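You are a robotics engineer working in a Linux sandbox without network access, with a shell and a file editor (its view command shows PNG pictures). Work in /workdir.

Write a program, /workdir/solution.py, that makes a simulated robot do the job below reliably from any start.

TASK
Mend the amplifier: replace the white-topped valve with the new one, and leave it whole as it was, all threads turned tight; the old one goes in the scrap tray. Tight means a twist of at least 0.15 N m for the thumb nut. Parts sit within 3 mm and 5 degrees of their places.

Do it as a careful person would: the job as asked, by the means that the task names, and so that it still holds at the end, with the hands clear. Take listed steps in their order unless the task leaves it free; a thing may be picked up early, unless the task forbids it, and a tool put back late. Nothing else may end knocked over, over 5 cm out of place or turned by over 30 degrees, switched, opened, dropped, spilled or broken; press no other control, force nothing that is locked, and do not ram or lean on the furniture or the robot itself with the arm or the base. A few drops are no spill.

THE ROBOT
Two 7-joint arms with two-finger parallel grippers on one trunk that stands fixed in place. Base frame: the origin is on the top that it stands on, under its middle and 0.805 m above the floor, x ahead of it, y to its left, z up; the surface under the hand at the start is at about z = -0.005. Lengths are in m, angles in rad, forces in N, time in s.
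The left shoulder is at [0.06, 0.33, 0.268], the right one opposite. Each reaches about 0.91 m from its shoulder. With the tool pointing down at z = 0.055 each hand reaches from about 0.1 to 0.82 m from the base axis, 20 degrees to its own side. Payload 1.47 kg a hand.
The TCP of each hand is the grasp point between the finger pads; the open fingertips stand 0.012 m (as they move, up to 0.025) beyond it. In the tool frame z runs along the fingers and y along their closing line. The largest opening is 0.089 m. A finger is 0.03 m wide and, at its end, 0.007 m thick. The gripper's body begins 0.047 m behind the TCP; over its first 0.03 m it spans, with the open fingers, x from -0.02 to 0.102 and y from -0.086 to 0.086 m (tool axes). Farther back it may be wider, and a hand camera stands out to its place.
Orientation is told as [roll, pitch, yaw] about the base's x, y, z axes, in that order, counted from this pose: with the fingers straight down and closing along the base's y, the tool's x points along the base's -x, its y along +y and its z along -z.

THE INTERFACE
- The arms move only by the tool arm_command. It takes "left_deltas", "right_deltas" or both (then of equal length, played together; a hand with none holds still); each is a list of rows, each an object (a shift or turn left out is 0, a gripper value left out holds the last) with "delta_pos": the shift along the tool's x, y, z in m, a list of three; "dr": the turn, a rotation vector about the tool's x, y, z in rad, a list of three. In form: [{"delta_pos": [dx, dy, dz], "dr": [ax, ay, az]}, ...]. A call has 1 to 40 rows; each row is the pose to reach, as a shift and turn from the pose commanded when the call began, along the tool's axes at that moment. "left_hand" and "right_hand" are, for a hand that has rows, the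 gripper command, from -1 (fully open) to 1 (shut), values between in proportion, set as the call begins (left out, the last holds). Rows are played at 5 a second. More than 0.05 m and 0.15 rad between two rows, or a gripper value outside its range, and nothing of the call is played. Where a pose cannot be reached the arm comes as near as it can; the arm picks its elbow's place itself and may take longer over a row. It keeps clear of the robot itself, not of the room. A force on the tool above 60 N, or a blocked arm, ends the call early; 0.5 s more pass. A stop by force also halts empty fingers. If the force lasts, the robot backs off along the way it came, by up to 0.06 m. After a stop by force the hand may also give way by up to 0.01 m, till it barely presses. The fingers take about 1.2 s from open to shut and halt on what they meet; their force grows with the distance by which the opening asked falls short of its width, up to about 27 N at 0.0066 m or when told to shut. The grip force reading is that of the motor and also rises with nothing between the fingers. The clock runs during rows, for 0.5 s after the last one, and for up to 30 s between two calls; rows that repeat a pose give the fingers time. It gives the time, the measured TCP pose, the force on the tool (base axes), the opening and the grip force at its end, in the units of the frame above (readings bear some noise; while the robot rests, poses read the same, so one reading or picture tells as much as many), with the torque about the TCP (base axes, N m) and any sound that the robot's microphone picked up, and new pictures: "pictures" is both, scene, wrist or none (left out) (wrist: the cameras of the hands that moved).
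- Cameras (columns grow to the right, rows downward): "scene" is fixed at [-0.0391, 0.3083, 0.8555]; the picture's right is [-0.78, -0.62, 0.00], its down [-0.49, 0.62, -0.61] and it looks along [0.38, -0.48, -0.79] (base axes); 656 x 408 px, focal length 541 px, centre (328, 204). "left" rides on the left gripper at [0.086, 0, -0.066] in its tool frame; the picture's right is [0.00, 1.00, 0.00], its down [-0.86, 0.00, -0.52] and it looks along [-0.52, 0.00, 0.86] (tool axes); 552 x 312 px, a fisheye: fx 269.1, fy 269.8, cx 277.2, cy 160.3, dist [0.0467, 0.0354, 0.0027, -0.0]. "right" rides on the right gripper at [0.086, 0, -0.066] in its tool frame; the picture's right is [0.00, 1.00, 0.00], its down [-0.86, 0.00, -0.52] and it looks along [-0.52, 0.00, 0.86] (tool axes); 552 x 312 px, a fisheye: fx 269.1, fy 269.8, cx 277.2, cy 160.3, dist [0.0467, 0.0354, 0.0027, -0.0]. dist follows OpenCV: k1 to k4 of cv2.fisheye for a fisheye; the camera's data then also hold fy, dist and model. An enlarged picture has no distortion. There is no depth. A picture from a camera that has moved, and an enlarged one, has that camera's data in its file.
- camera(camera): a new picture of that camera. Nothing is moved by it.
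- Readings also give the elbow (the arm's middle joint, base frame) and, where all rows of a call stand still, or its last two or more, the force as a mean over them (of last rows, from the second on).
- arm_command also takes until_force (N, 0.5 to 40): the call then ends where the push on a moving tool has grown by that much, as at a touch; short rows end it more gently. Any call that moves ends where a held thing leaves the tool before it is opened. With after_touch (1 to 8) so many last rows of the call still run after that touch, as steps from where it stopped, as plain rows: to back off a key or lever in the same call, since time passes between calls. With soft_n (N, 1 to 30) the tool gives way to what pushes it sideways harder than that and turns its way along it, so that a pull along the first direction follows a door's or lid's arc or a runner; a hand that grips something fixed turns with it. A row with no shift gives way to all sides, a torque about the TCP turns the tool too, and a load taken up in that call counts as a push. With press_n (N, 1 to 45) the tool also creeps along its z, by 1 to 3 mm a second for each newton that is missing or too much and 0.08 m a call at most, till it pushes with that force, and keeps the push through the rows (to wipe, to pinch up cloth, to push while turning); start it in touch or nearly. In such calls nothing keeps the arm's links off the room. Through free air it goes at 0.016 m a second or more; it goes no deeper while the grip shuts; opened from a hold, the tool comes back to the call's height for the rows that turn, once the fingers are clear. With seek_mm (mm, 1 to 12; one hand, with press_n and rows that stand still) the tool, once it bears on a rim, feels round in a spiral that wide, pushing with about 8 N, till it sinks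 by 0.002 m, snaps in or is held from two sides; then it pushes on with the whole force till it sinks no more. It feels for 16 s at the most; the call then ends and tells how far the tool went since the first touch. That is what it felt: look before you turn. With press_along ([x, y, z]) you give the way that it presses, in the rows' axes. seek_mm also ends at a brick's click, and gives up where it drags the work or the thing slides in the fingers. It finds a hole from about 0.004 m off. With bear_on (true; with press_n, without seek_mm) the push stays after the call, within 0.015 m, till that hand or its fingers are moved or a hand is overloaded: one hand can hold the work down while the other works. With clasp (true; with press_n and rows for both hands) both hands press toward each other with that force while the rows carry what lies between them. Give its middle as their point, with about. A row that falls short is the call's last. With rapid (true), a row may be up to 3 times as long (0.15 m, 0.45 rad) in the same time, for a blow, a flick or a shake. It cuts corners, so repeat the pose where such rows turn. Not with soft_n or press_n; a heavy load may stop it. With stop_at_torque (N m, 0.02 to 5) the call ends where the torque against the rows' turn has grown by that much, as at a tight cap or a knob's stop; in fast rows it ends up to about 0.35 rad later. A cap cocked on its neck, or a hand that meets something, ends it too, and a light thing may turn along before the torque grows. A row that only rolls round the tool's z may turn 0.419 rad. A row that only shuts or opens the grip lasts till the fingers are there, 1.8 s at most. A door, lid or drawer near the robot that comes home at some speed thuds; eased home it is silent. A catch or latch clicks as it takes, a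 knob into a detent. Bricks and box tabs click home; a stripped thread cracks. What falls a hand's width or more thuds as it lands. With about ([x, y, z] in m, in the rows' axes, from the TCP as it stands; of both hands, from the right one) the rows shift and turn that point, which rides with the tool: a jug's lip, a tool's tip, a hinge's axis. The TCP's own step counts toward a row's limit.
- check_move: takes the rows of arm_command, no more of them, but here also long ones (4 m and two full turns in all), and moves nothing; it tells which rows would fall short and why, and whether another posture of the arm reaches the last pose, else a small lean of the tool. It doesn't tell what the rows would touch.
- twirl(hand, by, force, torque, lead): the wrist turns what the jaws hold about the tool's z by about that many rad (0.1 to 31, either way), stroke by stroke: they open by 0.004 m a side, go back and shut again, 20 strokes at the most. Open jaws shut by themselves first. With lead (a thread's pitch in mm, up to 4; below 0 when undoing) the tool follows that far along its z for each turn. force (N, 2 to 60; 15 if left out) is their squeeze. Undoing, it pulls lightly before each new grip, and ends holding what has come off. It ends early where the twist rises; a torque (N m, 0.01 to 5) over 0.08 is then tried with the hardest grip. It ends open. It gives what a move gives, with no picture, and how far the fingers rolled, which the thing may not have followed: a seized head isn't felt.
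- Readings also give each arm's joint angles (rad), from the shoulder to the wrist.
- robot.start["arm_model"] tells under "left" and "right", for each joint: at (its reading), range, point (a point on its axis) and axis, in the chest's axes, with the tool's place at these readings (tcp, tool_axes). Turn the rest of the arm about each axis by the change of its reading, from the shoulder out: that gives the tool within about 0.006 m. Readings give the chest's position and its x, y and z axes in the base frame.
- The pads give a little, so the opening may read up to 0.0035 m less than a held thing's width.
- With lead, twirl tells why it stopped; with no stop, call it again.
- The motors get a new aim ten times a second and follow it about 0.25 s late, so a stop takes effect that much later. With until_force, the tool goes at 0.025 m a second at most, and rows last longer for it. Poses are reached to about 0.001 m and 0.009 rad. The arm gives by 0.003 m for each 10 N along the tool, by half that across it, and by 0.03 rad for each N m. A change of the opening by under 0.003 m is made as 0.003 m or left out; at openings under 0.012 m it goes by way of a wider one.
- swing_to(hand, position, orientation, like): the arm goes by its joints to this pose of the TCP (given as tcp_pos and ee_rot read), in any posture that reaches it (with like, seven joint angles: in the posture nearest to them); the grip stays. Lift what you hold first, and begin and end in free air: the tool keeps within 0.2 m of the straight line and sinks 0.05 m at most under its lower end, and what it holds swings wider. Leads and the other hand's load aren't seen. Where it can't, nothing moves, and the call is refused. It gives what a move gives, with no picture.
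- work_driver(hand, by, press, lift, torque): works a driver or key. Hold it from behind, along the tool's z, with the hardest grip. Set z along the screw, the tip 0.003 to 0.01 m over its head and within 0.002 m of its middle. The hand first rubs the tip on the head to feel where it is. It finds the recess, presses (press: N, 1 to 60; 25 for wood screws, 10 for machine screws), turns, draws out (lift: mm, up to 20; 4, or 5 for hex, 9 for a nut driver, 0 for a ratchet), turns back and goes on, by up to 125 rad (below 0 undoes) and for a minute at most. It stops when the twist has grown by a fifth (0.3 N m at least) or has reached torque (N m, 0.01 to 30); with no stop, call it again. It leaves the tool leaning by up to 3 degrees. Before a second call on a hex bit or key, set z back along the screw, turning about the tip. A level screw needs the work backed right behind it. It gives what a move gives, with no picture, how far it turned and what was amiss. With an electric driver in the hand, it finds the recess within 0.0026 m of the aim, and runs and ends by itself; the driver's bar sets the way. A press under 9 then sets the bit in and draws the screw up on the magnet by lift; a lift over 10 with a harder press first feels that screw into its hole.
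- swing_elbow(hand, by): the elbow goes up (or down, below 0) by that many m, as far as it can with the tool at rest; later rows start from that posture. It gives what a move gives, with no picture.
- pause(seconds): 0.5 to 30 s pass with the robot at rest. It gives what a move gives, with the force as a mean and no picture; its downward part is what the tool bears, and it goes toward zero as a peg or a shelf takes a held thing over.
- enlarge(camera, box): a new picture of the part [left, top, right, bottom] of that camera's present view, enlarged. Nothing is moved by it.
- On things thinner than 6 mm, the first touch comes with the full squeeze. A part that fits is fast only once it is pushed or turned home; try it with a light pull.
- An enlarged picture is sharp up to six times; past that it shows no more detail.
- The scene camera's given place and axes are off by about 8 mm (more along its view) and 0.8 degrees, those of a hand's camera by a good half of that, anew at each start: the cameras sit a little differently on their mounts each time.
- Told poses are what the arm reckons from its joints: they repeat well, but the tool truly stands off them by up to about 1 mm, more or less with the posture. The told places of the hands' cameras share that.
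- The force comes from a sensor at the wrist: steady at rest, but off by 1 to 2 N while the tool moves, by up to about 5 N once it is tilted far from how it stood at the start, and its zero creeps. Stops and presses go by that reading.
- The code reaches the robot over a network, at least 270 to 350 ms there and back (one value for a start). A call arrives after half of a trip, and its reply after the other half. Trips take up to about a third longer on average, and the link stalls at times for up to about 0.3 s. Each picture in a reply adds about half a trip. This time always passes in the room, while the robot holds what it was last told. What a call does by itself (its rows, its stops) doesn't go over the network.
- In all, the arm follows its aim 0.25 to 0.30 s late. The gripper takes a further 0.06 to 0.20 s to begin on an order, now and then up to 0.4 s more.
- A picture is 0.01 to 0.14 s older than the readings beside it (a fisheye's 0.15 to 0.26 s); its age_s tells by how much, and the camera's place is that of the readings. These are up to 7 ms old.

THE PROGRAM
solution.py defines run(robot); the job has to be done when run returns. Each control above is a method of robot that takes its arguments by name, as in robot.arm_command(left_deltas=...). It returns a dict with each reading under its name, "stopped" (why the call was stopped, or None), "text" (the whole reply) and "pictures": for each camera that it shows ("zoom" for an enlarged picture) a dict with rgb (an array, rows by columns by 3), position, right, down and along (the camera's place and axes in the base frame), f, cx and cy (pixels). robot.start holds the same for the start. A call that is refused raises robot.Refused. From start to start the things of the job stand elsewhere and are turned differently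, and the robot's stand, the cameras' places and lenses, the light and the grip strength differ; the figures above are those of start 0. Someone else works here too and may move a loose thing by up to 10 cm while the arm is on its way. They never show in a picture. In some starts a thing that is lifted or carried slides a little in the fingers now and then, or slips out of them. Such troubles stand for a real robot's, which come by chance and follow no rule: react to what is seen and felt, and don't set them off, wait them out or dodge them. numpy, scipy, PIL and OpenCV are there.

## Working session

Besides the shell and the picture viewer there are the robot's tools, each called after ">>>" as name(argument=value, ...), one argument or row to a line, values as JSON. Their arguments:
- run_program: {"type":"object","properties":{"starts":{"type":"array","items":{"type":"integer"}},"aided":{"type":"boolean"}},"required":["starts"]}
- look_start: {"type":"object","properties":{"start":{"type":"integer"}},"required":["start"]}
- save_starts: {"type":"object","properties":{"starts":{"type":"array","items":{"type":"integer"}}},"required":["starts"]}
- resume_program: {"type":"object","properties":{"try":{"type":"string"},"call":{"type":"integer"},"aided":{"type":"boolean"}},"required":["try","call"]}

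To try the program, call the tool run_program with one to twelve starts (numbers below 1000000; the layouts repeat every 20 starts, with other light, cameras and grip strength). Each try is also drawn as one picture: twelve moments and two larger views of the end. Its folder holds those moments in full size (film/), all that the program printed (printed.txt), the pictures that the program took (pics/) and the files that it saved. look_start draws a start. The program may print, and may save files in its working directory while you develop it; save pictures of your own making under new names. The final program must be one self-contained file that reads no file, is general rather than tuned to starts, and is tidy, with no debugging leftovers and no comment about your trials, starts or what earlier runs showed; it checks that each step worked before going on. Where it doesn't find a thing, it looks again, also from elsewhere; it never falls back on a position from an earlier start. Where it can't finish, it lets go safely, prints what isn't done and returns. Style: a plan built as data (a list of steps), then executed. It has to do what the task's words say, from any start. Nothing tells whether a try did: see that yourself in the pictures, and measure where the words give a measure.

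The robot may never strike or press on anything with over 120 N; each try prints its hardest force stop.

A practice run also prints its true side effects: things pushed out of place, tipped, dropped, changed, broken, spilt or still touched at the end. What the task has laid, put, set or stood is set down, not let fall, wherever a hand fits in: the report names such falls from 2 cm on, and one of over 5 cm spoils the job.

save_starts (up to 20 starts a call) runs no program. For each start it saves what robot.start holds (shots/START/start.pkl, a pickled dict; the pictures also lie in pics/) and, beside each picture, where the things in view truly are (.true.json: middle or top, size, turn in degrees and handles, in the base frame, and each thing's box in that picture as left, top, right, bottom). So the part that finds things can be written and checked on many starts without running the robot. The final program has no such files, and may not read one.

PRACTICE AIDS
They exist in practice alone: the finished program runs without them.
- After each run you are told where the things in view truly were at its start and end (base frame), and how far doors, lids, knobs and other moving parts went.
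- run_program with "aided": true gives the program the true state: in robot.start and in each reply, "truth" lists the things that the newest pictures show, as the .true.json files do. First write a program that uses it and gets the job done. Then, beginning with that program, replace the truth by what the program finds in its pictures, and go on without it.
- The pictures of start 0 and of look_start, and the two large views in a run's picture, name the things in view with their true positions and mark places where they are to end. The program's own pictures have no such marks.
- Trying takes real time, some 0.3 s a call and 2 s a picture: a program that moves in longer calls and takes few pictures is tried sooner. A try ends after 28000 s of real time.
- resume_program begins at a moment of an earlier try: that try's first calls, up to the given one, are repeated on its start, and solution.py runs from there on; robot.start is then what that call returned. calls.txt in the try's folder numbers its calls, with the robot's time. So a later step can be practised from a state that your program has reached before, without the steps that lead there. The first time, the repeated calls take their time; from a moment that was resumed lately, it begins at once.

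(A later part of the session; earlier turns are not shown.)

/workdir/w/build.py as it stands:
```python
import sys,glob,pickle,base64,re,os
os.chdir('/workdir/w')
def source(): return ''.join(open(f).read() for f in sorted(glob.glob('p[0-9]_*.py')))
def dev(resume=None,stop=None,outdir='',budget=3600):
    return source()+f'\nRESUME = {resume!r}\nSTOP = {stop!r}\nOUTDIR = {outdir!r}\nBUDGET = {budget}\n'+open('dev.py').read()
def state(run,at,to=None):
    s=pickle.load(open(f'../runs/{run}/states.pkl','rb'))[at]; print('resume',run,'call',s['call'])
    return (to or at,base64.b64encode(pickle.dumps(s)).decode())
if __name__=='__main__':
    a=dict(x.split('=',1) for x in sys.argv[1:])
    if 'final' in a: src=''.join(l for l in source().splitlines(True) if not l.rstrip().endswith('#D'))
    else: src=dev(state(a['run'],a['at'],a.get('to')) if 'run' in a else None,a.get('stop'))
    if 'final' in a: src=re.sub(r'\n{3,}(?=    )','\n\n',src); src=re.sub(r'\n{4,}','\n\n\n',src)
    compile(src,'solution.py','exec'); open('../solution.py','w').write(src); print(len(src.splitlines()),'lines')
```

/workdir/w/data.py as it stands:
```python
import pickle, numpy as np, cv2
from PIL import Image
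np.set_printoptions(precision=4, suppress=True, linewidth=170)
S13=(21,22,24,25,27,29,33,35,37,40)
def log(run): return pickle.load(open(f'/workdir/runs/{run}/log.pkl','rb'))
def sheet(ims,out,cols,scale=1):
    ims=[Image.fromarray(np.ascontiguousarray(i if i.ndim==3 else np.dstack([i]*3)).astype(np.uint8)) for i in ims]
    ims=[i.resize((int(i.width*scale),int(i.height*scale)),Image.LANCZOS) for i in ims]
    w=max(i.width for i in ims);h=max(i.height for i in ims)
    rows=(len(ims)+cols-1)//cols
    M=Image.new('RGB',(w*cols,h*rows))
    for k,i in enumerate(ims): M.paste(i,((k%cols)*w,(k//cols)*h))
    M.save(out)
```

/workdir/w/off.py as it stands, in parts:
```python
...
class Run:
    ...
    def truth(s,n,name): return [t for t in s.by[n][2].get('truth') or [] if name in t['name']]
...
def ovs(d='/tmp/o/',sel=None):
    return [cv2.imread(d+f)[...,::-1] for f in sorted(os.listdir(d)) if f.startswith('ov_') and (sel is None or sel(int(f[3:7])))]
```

```bash
cd /workdir && tail -8 runs/015_start120/notes.txt | cut -c1-420; echo; tail -8 runs/015_start123/notes.txt | cut -c1-300; echo; sed -n '/find the white/,$p' runs/015_start127/notes.txt | cut -c1-260 | head -130
```

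```text
[63 151.0] pull 1.3 [ 1.5  2.5 -0.5]
[64 152.0]    . l [0.3068 0.1443 0.177 ] e [0.5 0.9 0.2] [ 0. -3.  4.] w 0.0231 F [3.2 2.5 0.3] T [ 0.06 -0.1   0.01] q [ 0.3 -0.5  0.3  2.7  0.2  1.   2.1]  
[65 156.6]    . l [0.3066 0.1436 0.1771] e [0.3 0.2 0.3] [-6.  3. -2.] w 0.034 F [-0.2 -0.1  0.6] T [ 0.02 -0.05  0.01] q [ 1.2 -0.6 -0.5  2.7 -0.3  1.  -2. ]  
[66 161.0]    . l [0.3068 0.1445 0.1767] e [ 0.5  1.1 -0.8] [-5. -3.  9.] w 0.0229 F [3.5 3.  0.2] T [ 0.04 -0.15  0.01] q [ 0.3 -0.5  0.3  2.7  0.2  1.   2.1]  
[67 162.3]    . l [0.3068 0.1443 0.1786] e [ 0.5  0.9 -1.4] [-5. -2.  9.] w 0.0229 F [ 2.   2.6 -0.5] T [ 0.05 -0.1   0.01] q [ 0.3 -0.5  0.3  2.7  0.2  1.   2.1]  
[67 162.3] pull 1.9 [ 2.   2.6 -0.5]
[68 164.3]    . l [0.3066 0.1433 0.1978] e [ 0.3 -0.1 -0.2] [-8. -3.  1.] w 0.0229 F [-0.1  0.1 -0.1] T [-0.01 -0.03  0.01] q [ 0.3 -0.6  0.3  2.6  0.2  1.1  2.1] {'until_force': 5} 
[69 169.2]    . l [0.3902 0.2876 0.2726] e [-10.9 -60.9 221. ] [ -6.   5. 829.] w 0.0 F [-0.1 -0.1  0.5] T [ 0.01 -0.02  0.  ] q [ 0.6 -0.5 -0.4  2.4 -0.2  1.3 -0.4]  ['heard: thud', 'stopped in row 21 (left hand): the held thing left the tool; the commanded pose is now the measured one']

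[104 258.0]    . l [0.4606 0.36   0.0277] e [-0.   0.1 12.3] [0. 4. 0.] w 0.0224 F [ 0.4 -0.3  0.5] T [ 0.06  0.08 -0.01] q [ 0.2  0.2 -0.3  2.5  0.1  0.5 -1.8] {'until_force': 3} ["stopped in row 14 (left hand): the force on the tool changed by as much as was asked; the commanded pose now lies on t
[105 259.5]    . l [0.4606 0.36   0.0277] e [0. 0. 0.] [-0. -0. -0.] w 0.0384 F [ 0.6 -0.4  0.1] T [ 0.05  0.09 -0.02] q [ 0.2  0.2 -0.3  2.5  0.1  0.5 -1.8]  
[106 261.0]    . l [0.4607 0.3603 0.0679] e [0.1 0.3 0.2] [ 2. -0. -0.] w 0.0384 F [ 0.6 -0.1  0.1] T [ 0.    0.09 -0.01] q [ 0.2  0.1 -0.3  2.5  0.   0.6 -1.7]  
[106 261.0] ===== take the cage off
[107 265.0]    . l [0.3563 0.1257 0.197 ] e [-1.   0.3 -0.4] [-2.  0.  0.] w 0.0889 F [0.  0.1 0.3] T [ 0.    0.01 -0.01] q [ 0.5 -0.3  0.1  2.5  0.1  1.  -1.1]  
[108 265.0] stud 0.8478 0.6509 [ 0.6582 -3.4472 -0.    ]
[109 265.0] stud 0.8882 1.0 [ 1.5507  0.0158 -0.    ]
[109 265.0] amp [0.3583 0.1236 0.1474] -0.0506 0.0024 span 0.1605

[133 332.5] ===== find the white-topped valve
[134 337.2]    . l [0.3228 0.1068 0.2003] e [0.5 0.3 0.2] [ 2. -3.  2.] w 0.0887 F [-0.7  0.2  0.6] T [-0.04 -0.07 -0.02] q [ 0.9 -0.4 -0.2  2.5 -0.1  1.  -0.7]  
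[135 337.2] stud 0.7921 0.8981 [ 0.192   2.2005 -0.    ]
[136 337.2] stud 0.7909 0.699 [0.1557 0.0545 0.    ]
[136 337.2] amp [0.3224 0.1076 0.1501] 0.0748 0.0051 span 0.1661
[137 337.2] white [np.float32(30.655638), np.float32(165.6881), np.float32(25.898935)]
[137 337.2] ===== pull the old valve
[138 343.9]    . l [0.3073 0.1025 0.157 ] e [-0.9  0.8 -0.1] [ 1. -3.  0.] w 0.0313 F [-0.6  0.1  0.2] T [-0.01 -0.03 -0.07] q [ 1.1 -0.4 -0.1  2.7 -0.7  0.9 -1.3]  
[139 353.4]    . r [0.3172 0.0021 0.0952] e [-1.1  0.3 -0.2] [ 4.  4. -0.] w 0.0 F [-0.1 -0.2  0.1] T [ 0.03  0.   -0.03] q [ 0.2 -0.   0.6  2.6  0.7  0.4  1.8]  
[140 356.8]    . r [0.3176 0.0019 0.0754] e [-0.7  0.1 10. ] [ 3.  3. -3.] w 0.0 F [-1.  -1.   2.3] T [-0.01 -0.03 -0.03] q [0.2 0.  0.6 2.6 0.7 0.4 1.7] {'until_force': 3} ['stopped in row 13 (right hand): the force on the tool passed its limit at 60 N (the r
[141 358.9]    . r [0.3177 0.002  0.0754] e [0.1 0.1 0. ] [-2. -1.  2.] w 0.0 F [-6.1 -4.8 17.9] T [-0.18  0.15 -0.06] q [0.2 0.  0.6 2.6 0.7 0.4 1.7] {'press_n': 18, 'bear_on': True, 'press_along': [0.3457143783278419, -0.0028150151588549888, 0.93833557126810
[142 359.9]    . l [0.3075 0.1025 0.1574] e [-0.7  0.8  0.3] [-1. -3.  1.] w 0.0313 F [-0.4 -0.2  0.3] T [ 0.03  0.01 -0.05] q [ 1.1 -0.4 -0.1  2.7 -0.7  0.9 -1.3]  
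[143 363.1]    . l [0.3078 0.1028 0.1044] e [-0.4  1.1  0.3] [ 1. -2.  2.] w 0.0313 F [-0.4 -0.1  0.2] T [ 0.02  0.   -0.05] q [ 1.1 -0.3 -0.1  2.8 -0.9  0.7 -1.2] {'until_force': 5} 
[144 364.4]    . l [0.3076 0.1024 0.1027] e [-0.6  0.7  0.6] [-1. -3.  1.] w 0.0313 F [-0.5  0.1  0.4] T [ 0.    0.   -0.06] q [ 1.1 -0.3 -0.1  2.8 -0.9  0.7 -1.2]  
[145 365.7]    . l [0.3081 0.1016 0.1019] e [-0.4  0.3  0.2] [-1. -4.  2.] w 0.0313 F [-0.5 -0.1  0.3] T [ 0.02  0.   -0.05] q [ 1.1 -0.3 -0.1  2.8 -0.9  0.7 -1.2]  
[146 367.2]    . l [0.3084 0.1002 0.1031] e [-0.1 -1.1  1.4] [-8. -8. -1.] w 0.0211 F [ 0.9 -2.7  1.2] T [-0.15 -0.03 -0.1 ] q [ 1.1 -0.3 -0.1  2.8 -0.9  0.7 -1.2]  
[147 367.2] valve 0.4644 0.3894 [ 0.9421  5.2556 -0.4495] [17.5206 -0.0923  7.6245]
[148 372.2]    . l [0.3081 0.1019 0.1272] e [-0.4  0.6  0.5] [-2. -3.  1.] w 0.0208 F [-0.3 -0.2 -0.4] T [ 0.04 -0.02 -0.05] q [ 1.1 -0.4 -0.1  2.8 -0.8  0.8 -1.2] {'until_force': 40} ['heard: pop']
[149 372.2] valve 0.5262 0.594 [-1.0355  1.7754 -5.1081] [-8.2667  0.4511 38.6918]
[150 375.3]    . l [0.3076 0.1026 0.2677] e [-0.9  1.3  1. ] [-1. -5.  0.] w 0.0208 F [-0.3 -0.1  0. ] T [ 0.03  0.   -0.05] q [ 1.2 -0.6 -0.1  2.5 -0.6  1.2 -1.5]  
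[151 377.6]    . r [0.3182 0.0022 0.0985] e [ 0.5  0.2 -6.9] [ 3.  0. -0.] w 0.0 F [ 0.  -0.3  0.1] T [ 0.04  0.   -0.03] q [ 0.2 -0.1  0.6  2.6  0.7  0.4  1.8]  
[152 385.9]    . r [ 0.2506 -0.5609  0.3916] e [ 0.6 -0.9 -8.4] [ 6. -2. -1.] w 0.0 F [ 0.  -0.3  0. ] T [ 0.05 -0.01 -0.02] q [ 0.3 -0.9 -0.6  2.1 -0.5  1.8 -2.2]  
[152 385.9] ===== lay the old valve in the scrap tray
[153 389.6]    . l [ 0.3285 -0.0781  0.2758] e [-0.7  0.9  0.7] [-0. -5. -2.] w 0.0208 F [-0.6  0.4  0.2] T [-0.06 -0.06 -0.03] q [ 1.1  0.  -0.1  1.9  0.   1.2 -1. ]  
[154 389.6] tray 0.0112 0.9715 [ 0.2156 -0.0641  0.0301] 2.8547
[155 389.6] check every row is in reach
[155 389.6] scrap 0.8636 0.0102 [ 0.4237 -1.2244  0.0452  1.5735  0.2985 -0.82  ]
[156 398.3]    . l [ 0.2037 -0.0683  0.0655] e [-0.1  0.1  0.3] [ 2. -1.  4.] w 0.0205 F [-0.4 -0.1  0.3] T [ 0.02  0.06 -0.08] q [ 1.4  0.4  0.2  2.2 -0.9  1.2  2.6]  
[157 401.8]    . l [ 0.2039 -0.0676  0.0448] e [ 0.1  0.8 14.6] [ 3. -0.  7.] w 0.0205 F [-0.2  0.   1.2] T [-0.01  0.11 -0.07] q [ 1.4  0.5  0.2  2.2 -1.   1.2  2.6] {'until_force': 3} ["stopped in row 13 (left hand): the force on the tool changed by as much 
[158 403.1]    . l [ 0.2039 -0.0675  0.0447] e [ 0.   0.1 -0.1] [-1. -0. -3.] w 0.0313 F [-0.2  0.   1. ] T [-0.01  0.12 -0.08] q [ 1.4  0.5  0.2  2.2 -1.   1.2  2.6]  
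[159 404.6]    . l [ 0.2038 -0.0671  0.0844] e [-0.1  0.5 -0.4] [-2. -1. -4.] w 0.0313 F [-0.6 -0.1  0.3] T [ 0.02  0.01 -0.09] q [ 1.4  0.3  0.2  2.2 -0.9  1.2  2.6]  
[160 404.6] ===== find the new valve
[161 412.7]    . l [ 0.24   -0.0206  0.2751] e [-0.6  0.2  0. ] [-6. -5. -5.] w 0.0313 F [-0.4 -0.2  0.5] T [ 0.01 -0.02 -0.03] q [ 1.4 -0.3 -0.3  2.2 -0.1  1.2 -0.9]  
[162 412.7] tray 0.0111 0.9724 [ 0.2163 -0.0653  0.0301] 2.859
[163 415.3]    . l [ 0.2834 -0.002   0.2751] e [-0.2  0.3  0. ] [-6. -5. -2.] w 0.0313 F [-0.2  0.1  0.2] T [-0.03  0.   -0.03] q [ 1.4 -0.3 -0.4  2.2 -0.1  1.2 -0.9]  
[164 415.3] patches [(152, array([ 0.3704, -0.0733,  0.0221])), (10, array([0.2801, 0.138 , 0.0221]))]
[165 415.3] valve 0.6064 0.8087 [ 0.4343 31.8863 -0.1741] [   -0.         0.     -3079.6839]
[165 415.3] ===== lay the new valve ready
[165 415.3] pick (np.float64(0.011858846114391457), np.float64(0.028999999999999995), 0, -1, 0.035) 0.0249
[166 422.6]    . l [ 0.3811 -0.0816  0.0752] e [-0.  -1.1 -0. ] [-6. -0. -0.] w 0.0605 F [-0.4 -0.4  0.4] T [ 0.06 -0.03 -0.03] q [ 1.3  0.4 -0.4  2.   0.2  0.8  0.1]  
[167 422.6] valve 0.7163 0.7609 [ 4.2462 -2.6855  1.0789] [ 0.     -0.      3.8261]
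[168 424.6]    . l [ 0.3762 -0.083   0.0663] e [-0.2 -1.  -0. ] [-5. -1. -6.] w 0.0605 F [-0.2 -0.1  0.2] T [ 0.01  0.01 -0.02] q [ 1.3  0.4 -0.4  2.   0.2  0.7  0.1]  
[169 426.1]    . l [ 0.3763 -0.083   0.0664] e [-0.1 -1.   0.1] [-5. -1. -6.] w 0.0353 F [-0.3 -0.1  0.3] T [ 0.   -0.01 -0.02] q [ 1.3  0.4 -0.4  2.   0.2  0.7  0.1]  
[170 428.4]    . l [ 0.3764 -0.0834  0.0337] e [-0.  -1.4  0.4] [-5. -1. -6.] w 0.0353 F [0.  0.2 0.5] T [-0.04  0.03 -0.02] q [ 1.2  0.5 -0.3  2.   0.3  0.7  0. ] {'until_force': 5} 
[171 429.7]    . l [ 0.3762 -0.083   0.0323] e [-0.2 -1.   1. ] [-5. -1. -6.] w 0.0353 F [-0.4  0.1  0.4] T [-0.01 -0.02 -0.02] q [ 1.2  0.5 -0.3  2.   0.3  0.7  0. ]  
[172 431.1]    . l [ 0.3765 -0.0831  0.031 ] e [-0.  -1.8  0.3] [ -8.  -2. -10.] w 0.0353 F [-0.4 -0.1  0.3] T [ 0.01 -0.02 -0.02] q [ 1.2  0.5 -0.3  2.   0.3  0.7  0. ]  
[173 432.4]    . l [ 0.377  -0.0819  0.031 ] e [ 0.5 -1.3  0.1] [-3.  2. -4.] w 0.0353 F [-0.5  0.1  0.2] T [-0.02 -0.04 -0.02] q [ 1.2  0.5 -0.3  2.   0.3  0.7  0. ]  
[174 433.7]    . l [ 0.3757 -0.0822  0.0311] e [-0.4 -1.5  0. ] [-1.  5. -3.] w 0.0353 F [-0.4 -0.1  0.5] T [ 0.01 -0.02 -0.02] q [ 1.2  0.5 -0.3  2.   0.3  0.7  0. ]  
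[175 435.1]    . l [ 0.3768 -0.0818  0.0311] e [ 0.2 -1.3 -0.1] [ -3.  -5. -10.] w 0.0353 F [-0.7 -0.2  0.2] T [ 0.02 -0.07 -0.02] q [ 1.2  0.5 -0.3  2.   0.2  0.6  0. ]  
[176 436.8]    . l [ 0.3769 -0.0817  0.0311] e [ 0.3 -1.2 -0.1] [-3. -5. -8.] w 0.0201 F [-0.6 -0.2  0.2] T [ 0.06 -0.07 -0.02] q [ 1.2  0.5 -0.3  2.   0.2  0.6  0. ]  
[177 438.9]    . l [ 0.3764 -0.0817  0.0615] e [-0.2 -1.2  0.3] [ -3.  -5. -10.] w 0.0201 F [-0.4 -0.3 -0.3] T [ 0.05 -0.03 -0.03] q [ 1.3  0.4 -0.4  2.   0.2  0.7  0.1]  
[178 446.2]    . l [0.3004 0.4296 0.0484] e [ 2.2 -1.  -2. ] [-7. -1. -3.] w 0.0201 F [-0.1  0.3  0.3] T [-0.04  0.02 -0.02] q [ 0.4 -0.5 -0.9  2.9 -0.7  0.6  1.7]  
[179 449.5]    . l [0.3014 0.4298 0.0307] e [ 3.2 -0.8 15.3] [-5. -0. -5.] w 0.0201 F [-0.3 -0.1  1.1] T [ 0.03  0.04 -0.02] q [ 0.4 -0.4 -1.   3.  -0.7  0.5  1.7] {'until_force': 3} ["stopped in row 11 (left hand): the force on the tool changed by as much as 
[180 451.0]    . l [0.3013 0.4298 0.0307] e [-0.1  0.   0. ] [ 0. -0.  0.] w 0.0347 F [-0.2  0.1  0.2] T [-0.02  0.   -0.02] q [ 0.4 -0.4 -1.   3.  -0.7  0.5  1.7]  
[181 452.5]    . l [0.3004 0.4303 0.0716] e [-1.   0.5  0.9] [ 0. -2.  0.] w 0.0347 F [-0.4  0.  -0.1] T [-0.01 -0.02 -0.03] q [ 0.3 -0.6 -0.9  2.9 -0.7  0.7  1.7]  
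[181 452.5] ===== plug the new valve in
[182 460.2]    . l [0.3215 0.1064 0.1998] e [-1.  -0.1 -0.3] [ 0. -3. -2.] w 0.0887 F [-0.6 -0.1  0.5] T [ 0.01 -0.05 -0.02] q [ 1.6 -0.6 -0.8  2.5 -0.5  1.1 -0.4]  
[183 460.2] stud 0.7988 0.8889 [ 0.1112  2.1143 -0.    ]
[184 460.2] stud 0.8048 0.9244 [0.0426 0.0205 0.    ]
[184 460.2] amp [0.3225 0.1076 0.1501] 0.0743 0.0051 span 0.1661
[185 466.1]    . l [0.2968 0.4472 0.0755] e [-0.2 -0.4 -0.3] [ 4. -1.  0.] w 0.0601 F [-0.5 -0.2  0. ] T [0.   0.   0.04] q [ 0.7 -1.7 -1.7  2.4 -0.7  1.6 -1.6]  
[186 466.1] valve 0.5396 0.739 [ 1.4706  7.0083 -2.0037] [-0.      0.     -0.6422]
[187 468.1]    . l [0.2977 0.4552 0.0639] e [-0.2  0.5  0.2] [ 4. -1.  2.] w 0.0601 F [-0.6 -0.1  0.1] T [ 0.01 -0.01  0.05] q [ 0.7 -1.7 -1.8  2.3 -0.7  1.6 -1.6]  
[188 469.9]    . l [0.2976 0.4551 0.064 ] e [-0.3  0.4  0.3] [ 4. -1.  2.] w 0.0347 F [-0.5 -0.3 -0.1] T [-0.01  0.    0.05] q [ 0.7 -1.7 -1.8  2.3 -0.7  1.6 -1.6]  
[189 472.1]    . l [0.2979 0.4552 0.0312] e [-0.   0.5  0.5] [ 3. -2.  1.] w 0.0347 F [-0.5  0.2  0.3] T [0.   0.01 0.04] q [ 0.7 -1.7 -1.9  2.3 -0.8  1.5 -1.7] {'until_force': 5} 
[190 473.5]    . l [0.2977 0.4554 0.0309] e [-0.2  0.7  2.2] [ 1. -5.  1.] w 0.0347 F [-1.2  0.2  5.8] T [-0.05 -0.06  0.  ] q [ 0.7 -1.7 -1.9  2.3 -0.7  1.5 -1.7]  
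[191 474.8]    . l [0.2979 0.4553 0.0309] e [-0.2  1.   3.4] [ 2. -8.  2.] w 0.0353 F [-3.2  1.6  8.9] T [-0.09 -0.04  0.02] q [ 0.7 -1.7 -1.9  2.3 -0.7  1.5 -1.7]  
[192 476.1]    . l [0.2981 0.4555 0.0308] e [-0.   1.6  4.6] [ -3. -11.   4.] w 0.0347 F [-1.1  2.1 11.2] T [-0.07 -0.12  0.04] q [ 0.7 -1.7 -1.9  2.3 -0.7  1.5 -1.7]  
[193 477.4]    . l [0.2984 0.4555 0.0308] e [0.4 2.1 5.9] [ -8. -13.  -1.] w 0.0353 F [-1.6  2.3 16.4] T [-0.14 -0.14  0.11] q [ 0.7 -1.7 -1.9  2.3 -0.7  1.5 -1.7]  
[194 478.7]    . l [0.2985 0.4553 0.0309] e [0.8 2.4 7.2] [ -7. -14.  -1.] w 0.0353 F [-0.5  2.2 19.1] T [-0.16 -0.21  0.08] q [ 0.7 -1.7 -1.9  2.3 -0.7  1.5 -1.7]  
[195 480.0]    . l [0.2985 0.4553 0.0308] e [1.1 2.7 8.4] [ -9. -15.  -2.] w 0.0353 F [-1.1  2.8 21.7] T [-0.23 -0.19  0.09] q [ 0.7 -1.7 -1.9  2.3 -0.7  1.5 -1.7]  
[196 481.3]    . l [0.2985 0.4552 0.0309] e [1.5 3.  9.7] [ -5. -16.  -3.] w 0.0357 F [-0.4  4.4 24.2] T [-0.23 -0.18  0.  ] q [ 0.7 -1.7 -1.9  2.3 -0.7  1.5 -1.7]  
[197 482.6]    . l [0.2985 0.4552 0.0308] e [ 1.8  3.3 10.9] [ -6. -18.  -4.] w 0.0357 F [-1.5  4.9 29.5] T [-0.33 -0.14  0.04] q [ 0.7 -1.7 -1.9  2.3 -0.7  1.5 -1.7]  
[198 484.3]    . l [0.2996 0.4556 0.0312] e [ 2.9  3.7 11.3] [-15. -21.   5.] w 0.0205 F [ 4.1  5.7 28.6] T [-0.4  -0.24  0.14] q [ 0.7 -1.7 -1.9  2.3 -0.7  1.5 -1.7]  
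[199 486.4]    . l [0.2963 0.4525 0.0504] e [-0.4  0.6  0.5] [-0. -1. -1.] w 0.0205 F [-0.6 -0.3 -0.2] T [0.   0.   0.06] q [ 0.7 -1.6 -1.8  2.3 -0.7  1.5 -1.7]  
[200 493.5]    . l [0.3051 0.0994 0.1845] e [-1.4  0.1 -0.4] [ 3. -0. -1.] w 0.0205 F [-0.1  0.2  0.5] T [-0.03  0.08 -0.06] q [ 1.4 -0.5 -0.4  2.7 -0.8  1.  -1.3]  
[201 496.1]    . l [0.3054 0.0996 0.1213] e [-1.1  0.3 -0.6] [ 2.  1. -1.] w 0.0205 F [-0.5 -0.4 -0.1] T [ 0.05 -0.02 -0.03] q [ 1.4 -0.4 -0.4  2.8 -0.9  0.8 -1.2]  
[202 496.1] valve 0.8154 0.5697 [-0.1388 -1.1469 -0.6381] [ 4.3581 -0.0013  3.5644]
[203 498.0]    . l [0.3053 0.0988 0.1132] e [-0.8 -0.1 -0.9] [ 1. -7. -1.] w 0.0205 F [-0.4  0.   0.5] T [-0.01  0.04 -0.05] q [ 1.4 -0.3 -0.4  2.8 -0.9  0.8 -1.1]  
[204 499.3]    . l [0.3063 0.0995 0.1145] e [-0.4  0.5 -0.1] [-4. -1. -2.] w 0.0205 F [-0.4 -0.2  0.5] T [ 0.02  0.03 -0.04] q [ 1.4 -0.3 -0.4  2.8 -0.9  0.8 -1.2]  
[205 502.3]    . l [0.3065 0.0979 0.1129] e [-0.2 -1.1  8.5] [ -3. -10.  -1.] w 0.0205 F [-0.4 -0.1  0.4] T [ 0.01 -0.02 -0.05] q [ 1.4 -0.3 -0.4  2.8 -0.9  0.8 -1.1] {'until_force': 14} ["stopped in row 10 (left hand): the force on the tool changed by as much
[205 502.3] offer [0. 0. 0.] True sunk -1.7996
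[206 503.6]    . l [0.3053 0.1001 0.1139] e [-0.8  1.2 -0.2] [ 4. 11. -1.] w 0.0205 F [-0.5  0.2  0.2] T [-0.03  0.   -0.07] q [ 1.4 -0.3 -0.4  2.8 -0.9  0.8 -1.2]  
[207 505.0]    . l [0.3053 0.1001 0.1139] e [-0.8  1.2 -0.2] [ 4. 11. -1.] w 0.0205 F [-0.2  0.   0.2] T [ 0.    0.03 -0.05] q [ 1.4 -0.3 -0.4  2.8 -0.9  0.8 -1.2]  
[208 506.3]    . l [0.3056 0.099  0.114 ] e [-1.1  0.8 -0.2] [ 9.  9. -2.] w 0.0205 F [-0.4 -0.1  0.2] T [ 0.02  0.02 -0.04] q [ 1.4 -0.3 -0.4  2.8 -0.9  0.8 -1.2]  
[209 507.6]    . l [0.3055 0.0991 0.1139] e [-1.5  1.  -0.4] [4. 8. 4.] w 0.0205 F [ 0.  -0.1  0. ] T [ 0.03  0.05 -0.03] q [ 1.4 -0.3 -0.4  2.8 -0.9  0.8 -1.1]  
[210 508.9]    . l [0.307  0.0987 0.1148] e [-0.4  0.7  0.4] [ 2.  8. -2.] w 0.0205 F [-0.5  0.1  0.1] T [ 0.    0.   -0.06] q [ 1.4 -0.3 -0.4  2.8 -0.9  0.8 -1.2]  
[211 510.2]    . l [0.3055 0.0993 0.1137] e [-1.4  1.2 -0.3] [ 2.  8. -3.] w 0.0205 F [-0.4  0.2 -0.1] T [-0.01 -0.01 -0.06] q [ 1.4 -0.3 -0.4  2.8 -0.9  0.8 -1.1]  
[212 511.6]    . l [0.3055 0.0993 0.1137] e [-1.7  1.4 -0.5] [ 1.  8. -4.] w 0.0205 F [-0.5  0.1  0. ] T [-0.01 -0.02 -0.07] q [ 1.4 -0.3 -0.4  2.8 -0.9  0.8 -1.1]  
[213 512.9]    . l [0.3069 0.0984 0.1149] e [-0.7  0.7  0.4] [ 7. 11.  4.] w 0.0205 F [-0.8  0.4  0.2] T [-0.05 -0.04 -0.09] q [ 1.4 -0.3 -0.4  2.8 -0.9  0.8 -1.2]  
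[214 516.0]    . l [0.3071 0.0979 0.1131] e [-0.5  0.2  8.8] [3. 1. 3.] w 0.0205 F [-0.3 -0.3  1.2] T [ 0.04  0.03 -0.03] q [ 1.4 -0.3 -0.4  2.8 -0.9  0.8 -1.1] {'until_force': 14} ["stopped in row 11 (left hand): the force on the tool changed by as much as wa
[214 516.0] offer [0. 0. 0.] True sunk -1.9996
[215 517.3]    . l [0.3053 0.0993 0.114 ] e [-0.8  0.4 -0.1] [ 5.  4. -2.] w 0.0205 F [-0.1  0.   0.3] T [ 0.01  0.06 -0.05] q [ 1.4 -0.3 -0.4  2.8 -0.9  0.8 -1.2]  
[216 518.6]    . l [0.3062 0.0995 0.114 ] e [-1.1  0.5 -0.1] [ 5.  4. -2.] w 0.0205 F [-0.3  0.   0.5] T [ 0.    0.04 -0.05] q [ 1.4 -0.3 -0.4  2.8 -0.9  0.8 -1.2]  
[217 519.9]    . l [0.3077 0.0995 0.1136] e [-0.3  0.8 -0.6] [ 2.  5. -1.] w 0.0205 F [-0.5  0.   0.2] T [ 0.   -0.02 -0.06] q [ 1.4 -0.3 -0.4  2.8 -0.9  0.8 -1.2]  
[218 521.1]    . l [0.3077 0.0993 0.1137] e [-0.1  0.9 -0.8] [ 1.  6. -4.] w 0.0205 F [-0.2 -0.5  0.3] T [ 0.07  0.04 -0.01] q [ 1.4 -0.3 -0.4  2.8 -0.9  0.8 -1.2]  
[219 524.1]    . l [0.3081 0.0963 0.113 ] e [ 0.3 -2.1  8.7] [-1. -2. -4.] w 0.0205 F [-0.5 -0.2  0.5] T [ 0.05 -0.04 -0.04] q [ 1.4 -0.3 -0.4  2.8 -0.9  0.8 -1.1] {'until_force': 14} ["stopped in row 10 (left hand): the force on the tool changed by as much as
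[219 524.1] offer [1.2 0.  0. ] True sunk -1.8996
[220 525.4]    . l [0.3073 0.0985 0.1138] e [-0.  -0.5 -0.3] [ 0.  5. -3.] w 0.0205 F [-0.3  0.   0.1] T [ 0.01  0.02 -0.05] q [ 1.4 -0.3 -0.4  2.8 -0.9  0.8 -1.2]  
[221 526.7]    . l [0.3063 0.1007 0.114 ] e [ 0.2  0.6 -0.1] [ 0.  5. -3.] w 0.0205 F [-0.4  0.2  0. ] T [-0.02  0.   -0.07] q [ 1.4 -0.3 -0.4  2.8 -0.9  0.8 -1.2]  
[222 528.0]    . l [0.3051 0.0998 0.1138] e [-0.8  0.1 -0.4] [ 3. -1.  2.] w 0.0205 F [-0.3  0.1  0.5] T [-0.02  0.05 -0.06] q [ 1.4 -0.3 -0.4  2.8 -0.9  0.8 -1.1]  
[223 529.3]    . l [0.3069 0.1003 0.1143] e [ 0.4  0.4 -0. ] [-1. -0.  3.] w 0.0205 F [-0.5  0.7 -0.5] T [-0.04 -0.06 -0.09] q [ 1.4 -0.3 -0.4  2.8 -0.9  0.8 -1.2]  
[224 530.6]    . l [0.3067 0.0997 0.1146] e [ 0.7 -0.1  0.4] [-2. -2.  2.] w 0.0205 F [-0.6  0.2 -0.3] T [ 0.   -0.04 -0.07] q [ 1.4 -0.3 -0.4  2.8 -0.9  0.8 -1.2]  
[225 532.0]    . l [0.3053 0.1004 0.1138] e [-0.3  0.3 -0.1] [-4. -4.  3.] w 0.0205 F [-0.1 -0.1  0.3] T [ 0.03  0.05 -0.04] q [ 1.4 -0.3 -0.4  2.8 -0.9  0.8 -1.1]  
[226 533.3]    . l [0.3053 0.1004 0.1137] e [-0.7  0.5 -0.4] [-5. -5.  3.] w 0.0205 F [-0.3  0.1  0.3] T [ 0.    0.02 -0.06] q [ 1.4 -0.3 -0.4  2.8 -0.9  0.8 -1.1]  
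[227 534.6]    . l [0.3067 0.0996 0.1145] e [ 0.2 -0.1  0.2] [ 1. -2.  4.] w 0.0205 F [-0.6  0.3  0. ] T [-0.03 -0.02 -0.08] q [ 1.4 -0.3 -0.4  2.8 -0.9  0.8 -1.2]  
[228 537.6]    . l [0.3065 0.0987 0.1131] e [ 0. -1.  9.] [-4. -4.  5.] w 0.0205 F [-0.6 -0.1  0.7] T [ 0.04 -0.05 -0.05] q [ 1.4 -0.3 -0.4  2.8 -0.9  0.8 -1.2] {'until_force': 14} ["stopped in row 10 (left hand): the force on the tool changed by as much as wa
[228 537.6] offer [0.  1.2 0. ] True sunk -1.9996
[229 538.9]    . l [0.3054 0.101  0.1139] e [-0.7  0.9 -0.2] [-0.  0. -0.] w 0.0205 F [ 0.  -0.3 -0.1] T [ 0.05  0.05 -0.02] q [ 1.4 -0.3 -0.4  2.8 -0.9  0.8 -1.2]  
[230 540.2]    . l [0.3046 0.1002 0.1138] e [-0.3  1.4 -0.3] [-0.  0. -0.] w 0.0205 F [ 0.  -0.4 -0.3] T [ 0.07  0.04 -0.01] q [ 1.4 -0.3 -0.4  2.8 -0.9  0.8 -1.2]  
[231 541.6]    . l [0.3041 0.0992 0.1137] e [-1.1  1.2 -0.6] [-1.  1. -0.] w 0.0205 F [0. 0. 0.] T [ 0.01  0.06 -0.05] q [ 1.4 -0.3 -0.4  2.8 -0.9  0.8 -1.1]  
[232 542.9]    . l [0.3053 0.0987 0.1146] e [-0.4  0.9  0.1] [-1.  1. -0.] w 0.0205 F [-0.4 -0.1 -0.3] T [ 0.03 -0.01 -0.04] q [ 1.4 -0.3 -0.4  2.8 -0.9  0.8 -1.2]  
[233 545.8]    . l [0.3055 0.0975 0.1132] e [-0.2 -0.3  8.9] [ -0.  -4. -10.] w 0.0205 F [-0.4  0.2  0.5] T [-0.01 -0.01 -0.06] q [ 1.4 -0.3 -0.4  2.8 -0.9  0.8 -1.1] {'until_force': 14} ["stopped in row 10 (left hand): the force on the tool changed by as much
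[233 545.8] offer [-1.2  0.   0. ] True sunk -2.0996
[234 547.1]    . l [0.3045 0.1001 0.1141] e [-0.4  1.3 -0. ] [4. 6. 0.] w 0.0205 F [-0.4 -0.1 -0.3] T [ 0.04 -0.03 -0.04] q [ 1.4 -0.3 -0.4  2.8 -0.9  0.8 -1.2]  
[235 548.5]    . l [0.3059 0.0994 0.1138] e [-0.3  1.7 -0.3] [4. 6. 0.] w 0.0205 F [-0.2 -0.1  0. ] T [ 0.04  0.03 -0.04] q [ 1.4 -0.3 -0.4  2.8 -0.9  0.8 -1.2]  
[236 549.9]    . l [0.3064 0.0985 0.1137] e [-0.   1.8 -0.6] [ 7. 10.  0.] w 0.0205 F [0.  0.1 0.4] T [-0.01  0.08 -0.05] q [ 1.4 -0.3 -0.4  2.8 -0.9  0.8 -1.2]  
[237 551.2]    . l [0.3056 0.0973 0.1146] e [-0.7  1.1  0.1] [ 1. 11. 10.] w 0.0205 F [-0.1 -0.1 -0.2] T [ 0.04  0.03 -0.03] q [ 1.4 -0.3 -0.4  2.8 -0.9  0.8 -1.2]  
[238 552.6]    . l [0.3068 0.0977 0.1145] e [0.1 1.2 0.3] [3. 5. 5.] w 0.0205 F [0.  0.3 0. ] T [-0.02  0.06 -0.06] q [ 1.4 -0.3 -0.4  2.8 -0.9  0.8 -1.1]  
[239 553.9]    . l [0.3066 0.0978 0.1133] e [ 0.2  1.3 -0.7] [3. 2. 5.] w 0.0205 F [-0.3  0.   0.2] T [ 0.01  0.02 -0.05] q [ 1.4 -0.3 -0.4  2.8 -0.9  0.8 -1.1]  
[240 555.2]    . l [0.3057 0.0973 0.1145] e [-0.5  0.9  0. ] [-1.  7.  6.] w 0.0205 F [-0.3 -0.2  0.3] T [ 0.03  0.03 -0.04] q [ 1.4 -0.3 -0.4  2.8 -0.9  0.8 -1.2]  
[241 556.5]    . l [0.3057 0.0973 0.1144] e [-0.8  0.6  0.2] [-4.  9.  4.] w 0.0205 F [-0.3 -0.3  0.1] T [ 0.05  0.03 -0.03] q [ 1.4 -0.3 -0.4  2.8 -0.9  0.8 -1.2]  
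[242 557.9]    . l [0.3067 0.0976 0.1133] e [-0.1  0.7 -0.8] [5. 4. 5.] w 0.0205 F [-0.3 -0.4  0.2] T [ 0.07  0.03 -0.01] q [ 1.4 -0.3 -0.4  2.8 -0.9  0.8 -1.2]  
[243 560.8]    . l [0.3065 0.0969 0.1129] e [-0.3 -0.   9. ] [ 1. -2.  4.] w 0.0205 F [-0.6 -0.1  0.9] T [ 0.02  0.   -0.05] q [ 1.4 -0.3 -0.4  2.8 -0.9  0.8 -1.1] {'until_force': 14} ["stopped in row 10 (left hand): the force on the tool changed by as much as
[243 560.8] offer [-0.  -1.2  0. ] True sunk -1.7996
[244 562.1]    . l [0.3062 0.0987 0.1141] e [-0.  1. -0.] [ 4.  9. -1.] w 0.0205 F [ 0.5 -0.3  0.4] T [ 0.04  0.14 -0.01] q [ 1.4 -0.3 -0.4  2.8 -0.9  0.8 -1.2]  
[245 563.4]    . l [0.3085 0.0995 0.1143] e [-0.   0.4  0.2] [4. 9. 1.] w 0.0205 F [-0.3 -0.3  0. ] T [ 0.06  0.01 -0.02] q [ 1.4 -0.3 -0.4  2.8 -0.9  0.8 -1.2]  
[246 564.7]    . l [0.3083 0.0996 0.1142] e [-0.3  0.8  0.2] [-1. 12. -0.] w 0.0205 F [-0.4 -0.1  0.1] T [ 0.03  0.02 -0.04] q [ 1.4 -0.3 -0.4  2.8 -0.9  0.8 -1.2]  
[247 566.0]    . l [0.3082 0.0996 0.114 ] e [-0.5  1.1  0.1] [-0.  9. -1.] w 0.0205 F [-0.4 -0.1  0.5] T [ 0.02  0.04 -0.04] q [ 1.4 -0.3 -0.4  2.8 -0.9  0.8 -1.2]  
[248 567.4]    . l [0.3083 0.0996 0.1141] e [-0.6  1.4  0.1] [-1.  8. -1.] w 0.0205 F [-0.4 -0.2  0.3] T [ 0.03  0.03 -0.04] q [ 1.4 -0.3 -0.4  2.8 -0.9  0.8 -1.2]  
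```

View /workdir/runs/015_start127/film.png

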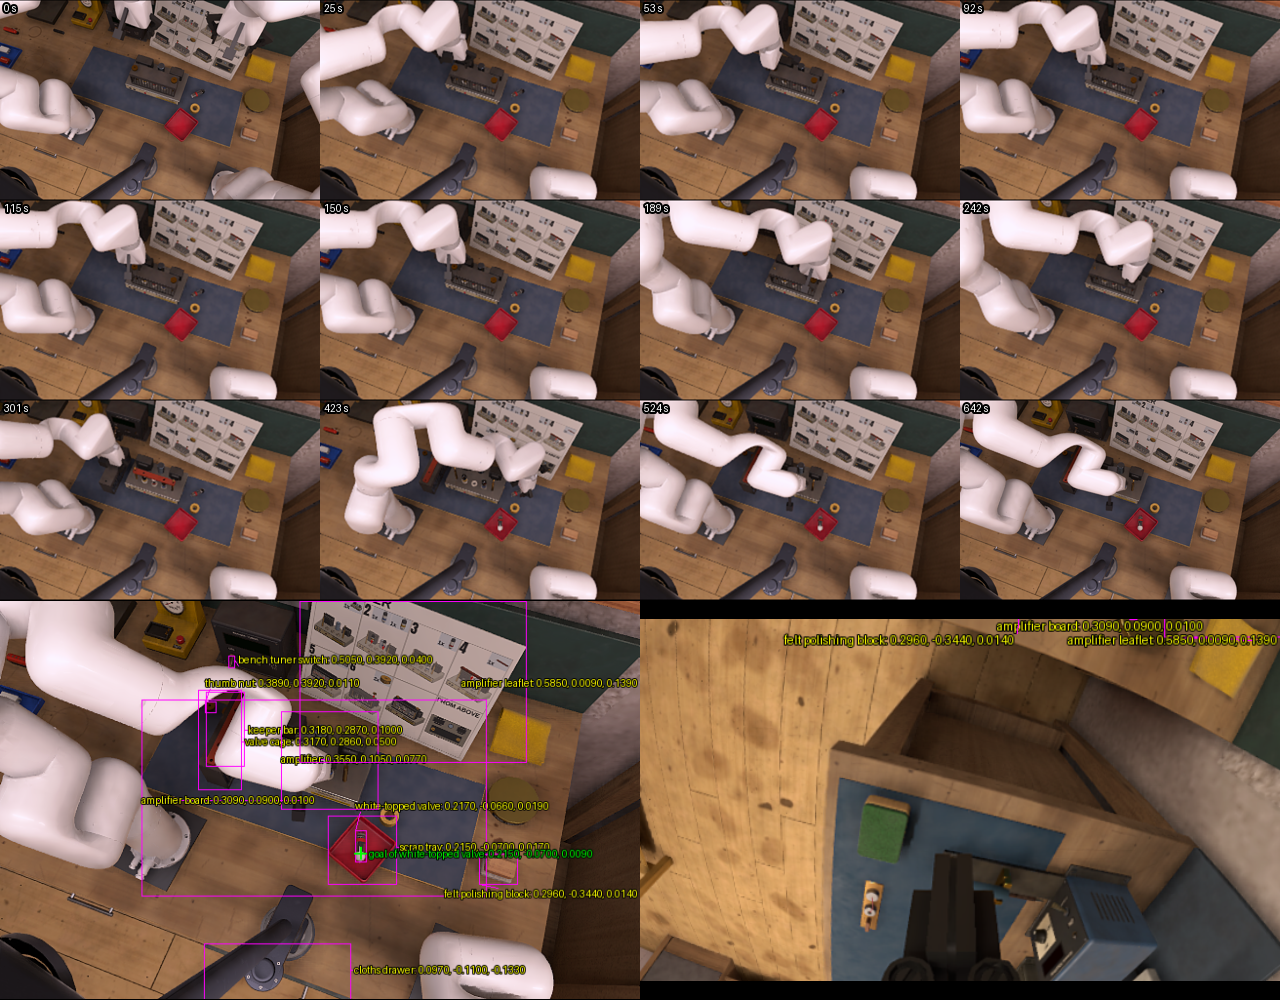

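```bash
cd /workdir && grep -E "amp |stud|calib" runs/015_start127/notes.txt | cut -c1-200; grep -E "^\[140 " runs/015_start127/notes.txt | cut -c180-600; cat > w/t6.py <<'E'
from off import *
r=Run('015_start127')
print(r.by[140][2]['text'][-700:])
for n in r.zooms:
    t=r.truth(n,'amplifier'); t=[x for x in t if x['name']=='amplifier']
    if t and n>100: print(n,{k:v for k,v in t[0].items() if k in('middle','turn','turn_deg')}, end='; ')
ims=ovs(r.dir,lambda n:n in(135,136,183,184,202,186))+ovs('/workdir/runs/015_start123/',lambda n:n in(108,109))
sheet(ims,'/workdir/w/a.png',3,0.75)
E
cd w && python3 t6.py
```

```text
[3 6.5] ===== calibrate the camera
[17 35.9] calibration [  2.4357   3.6887  -0.4014   0.1961  -1.4743   3.9691  -1.3955  -1.432  315.6215 181.9252 151.0002 329.8934  18.8598 153.1045] 0.0987
[17 35.9] amp [0.3228 0.1004 0.1521] 0.0873 0.004 span 0.1637
[27 57.2] calibration [  5.0217   8.4662  -1.7952   1.3719  -4.8277   6.0921  -0.7798   0.508  315.3689 182.0166 152.8    329.5598  19.4629 155.4727] 0.1319
[27 57.2] amp [0.3225 0.1007 0.1541] 0.0871 0.0051 span 0.1632
[108 274.7] stud 0.8311 0.8585 [ 1.5189  7.232  -0.    ]
[109 274.7] stud 0.8222 0.825 [-0.5963  5.4148  0.    ]
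[109 274.7] amp [0.3223 0.1075 0.1501] 0.0743 0.0051 span 0.1658
[122 308.3] stud 0.8033 0.9167 [-0.1203  2.1533 -0.    ]
[123 308.3] stud 0.6912 0.8676 [-0.012  -0.0937  0.    ]
[123 308.3] amp [0.3223 0.1076 0.1501] 0.075 0.0051 span 0.1662
[135 337.2] stud 0.7921 0.8981 [ 0.192   2.2005 -0.    ]
[136 337.2] stud 0.7909 0.699 [0.1557 0.0545 0.    ]
[136 337.2] amp [0.3224 0.1076 0.1501] 0.0748 0.0051 span 0.1661
[183 460.2] stud 0.7988 0.8889 [ 0.1112  2.1143 -0.    ]
[184 460.2] stud 0.8048 0.9244 [0.0426 0.0205 0.    ]
[184 460.2] amp [0.3225 0.1076 0.1501] 0.0743 0.0051 span 0.1661
ped in row 13 (right hand): the force on the tool passed its limit at 60 N (the readings are from after the stop); the commanded pose is now the measured one']
21]
left_elbow: [0.031, 0.403, 0.555]
right_tcp_pos: [0.3176, 0.0019, 0.0754]
right_ee_rot: [0.003, -0.353, 1.642]
right_ft_force: [-1.0, -1.0, 2.3]
right_ft_torque: [-0.01, -0.03, -0.03]
right_width: 0.0
right_grip_force: 20.4
right_joint angles: [0.241, 0.028, 0.641, 2.59, 0.707, 0.353, 1.73]
right_elbow: [0.1012, -0.2879, 0.5599]
right joints allow a turn about the tool's z of: [1.222, -4.712]
chest position: [-0.0, 0.0001, 0.268]
chest axes: [[1.0, 0.0, 0.0], [0.0, 1.0, 0.0], [0.0, 0.0, 1.0]]
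stops so far: 1, the hardest at 60 N
stopped in row 13 (right hand): the force on the tool passed its limit at 60 N (the readings are from after the stop); the commanded pose is now the measured one
108 {}; 109 {}; 110 {}; 122 {}; 123 {}; 124 {}; 135 {}; 136 {}; 137 {}; 147 {}; 149 {}; 154 {}; 160 {}; 162 {}; 164 {}; 165 {}; 167 {}; 183 {}; 184 {}; 186 {}; 202 {}; 
```

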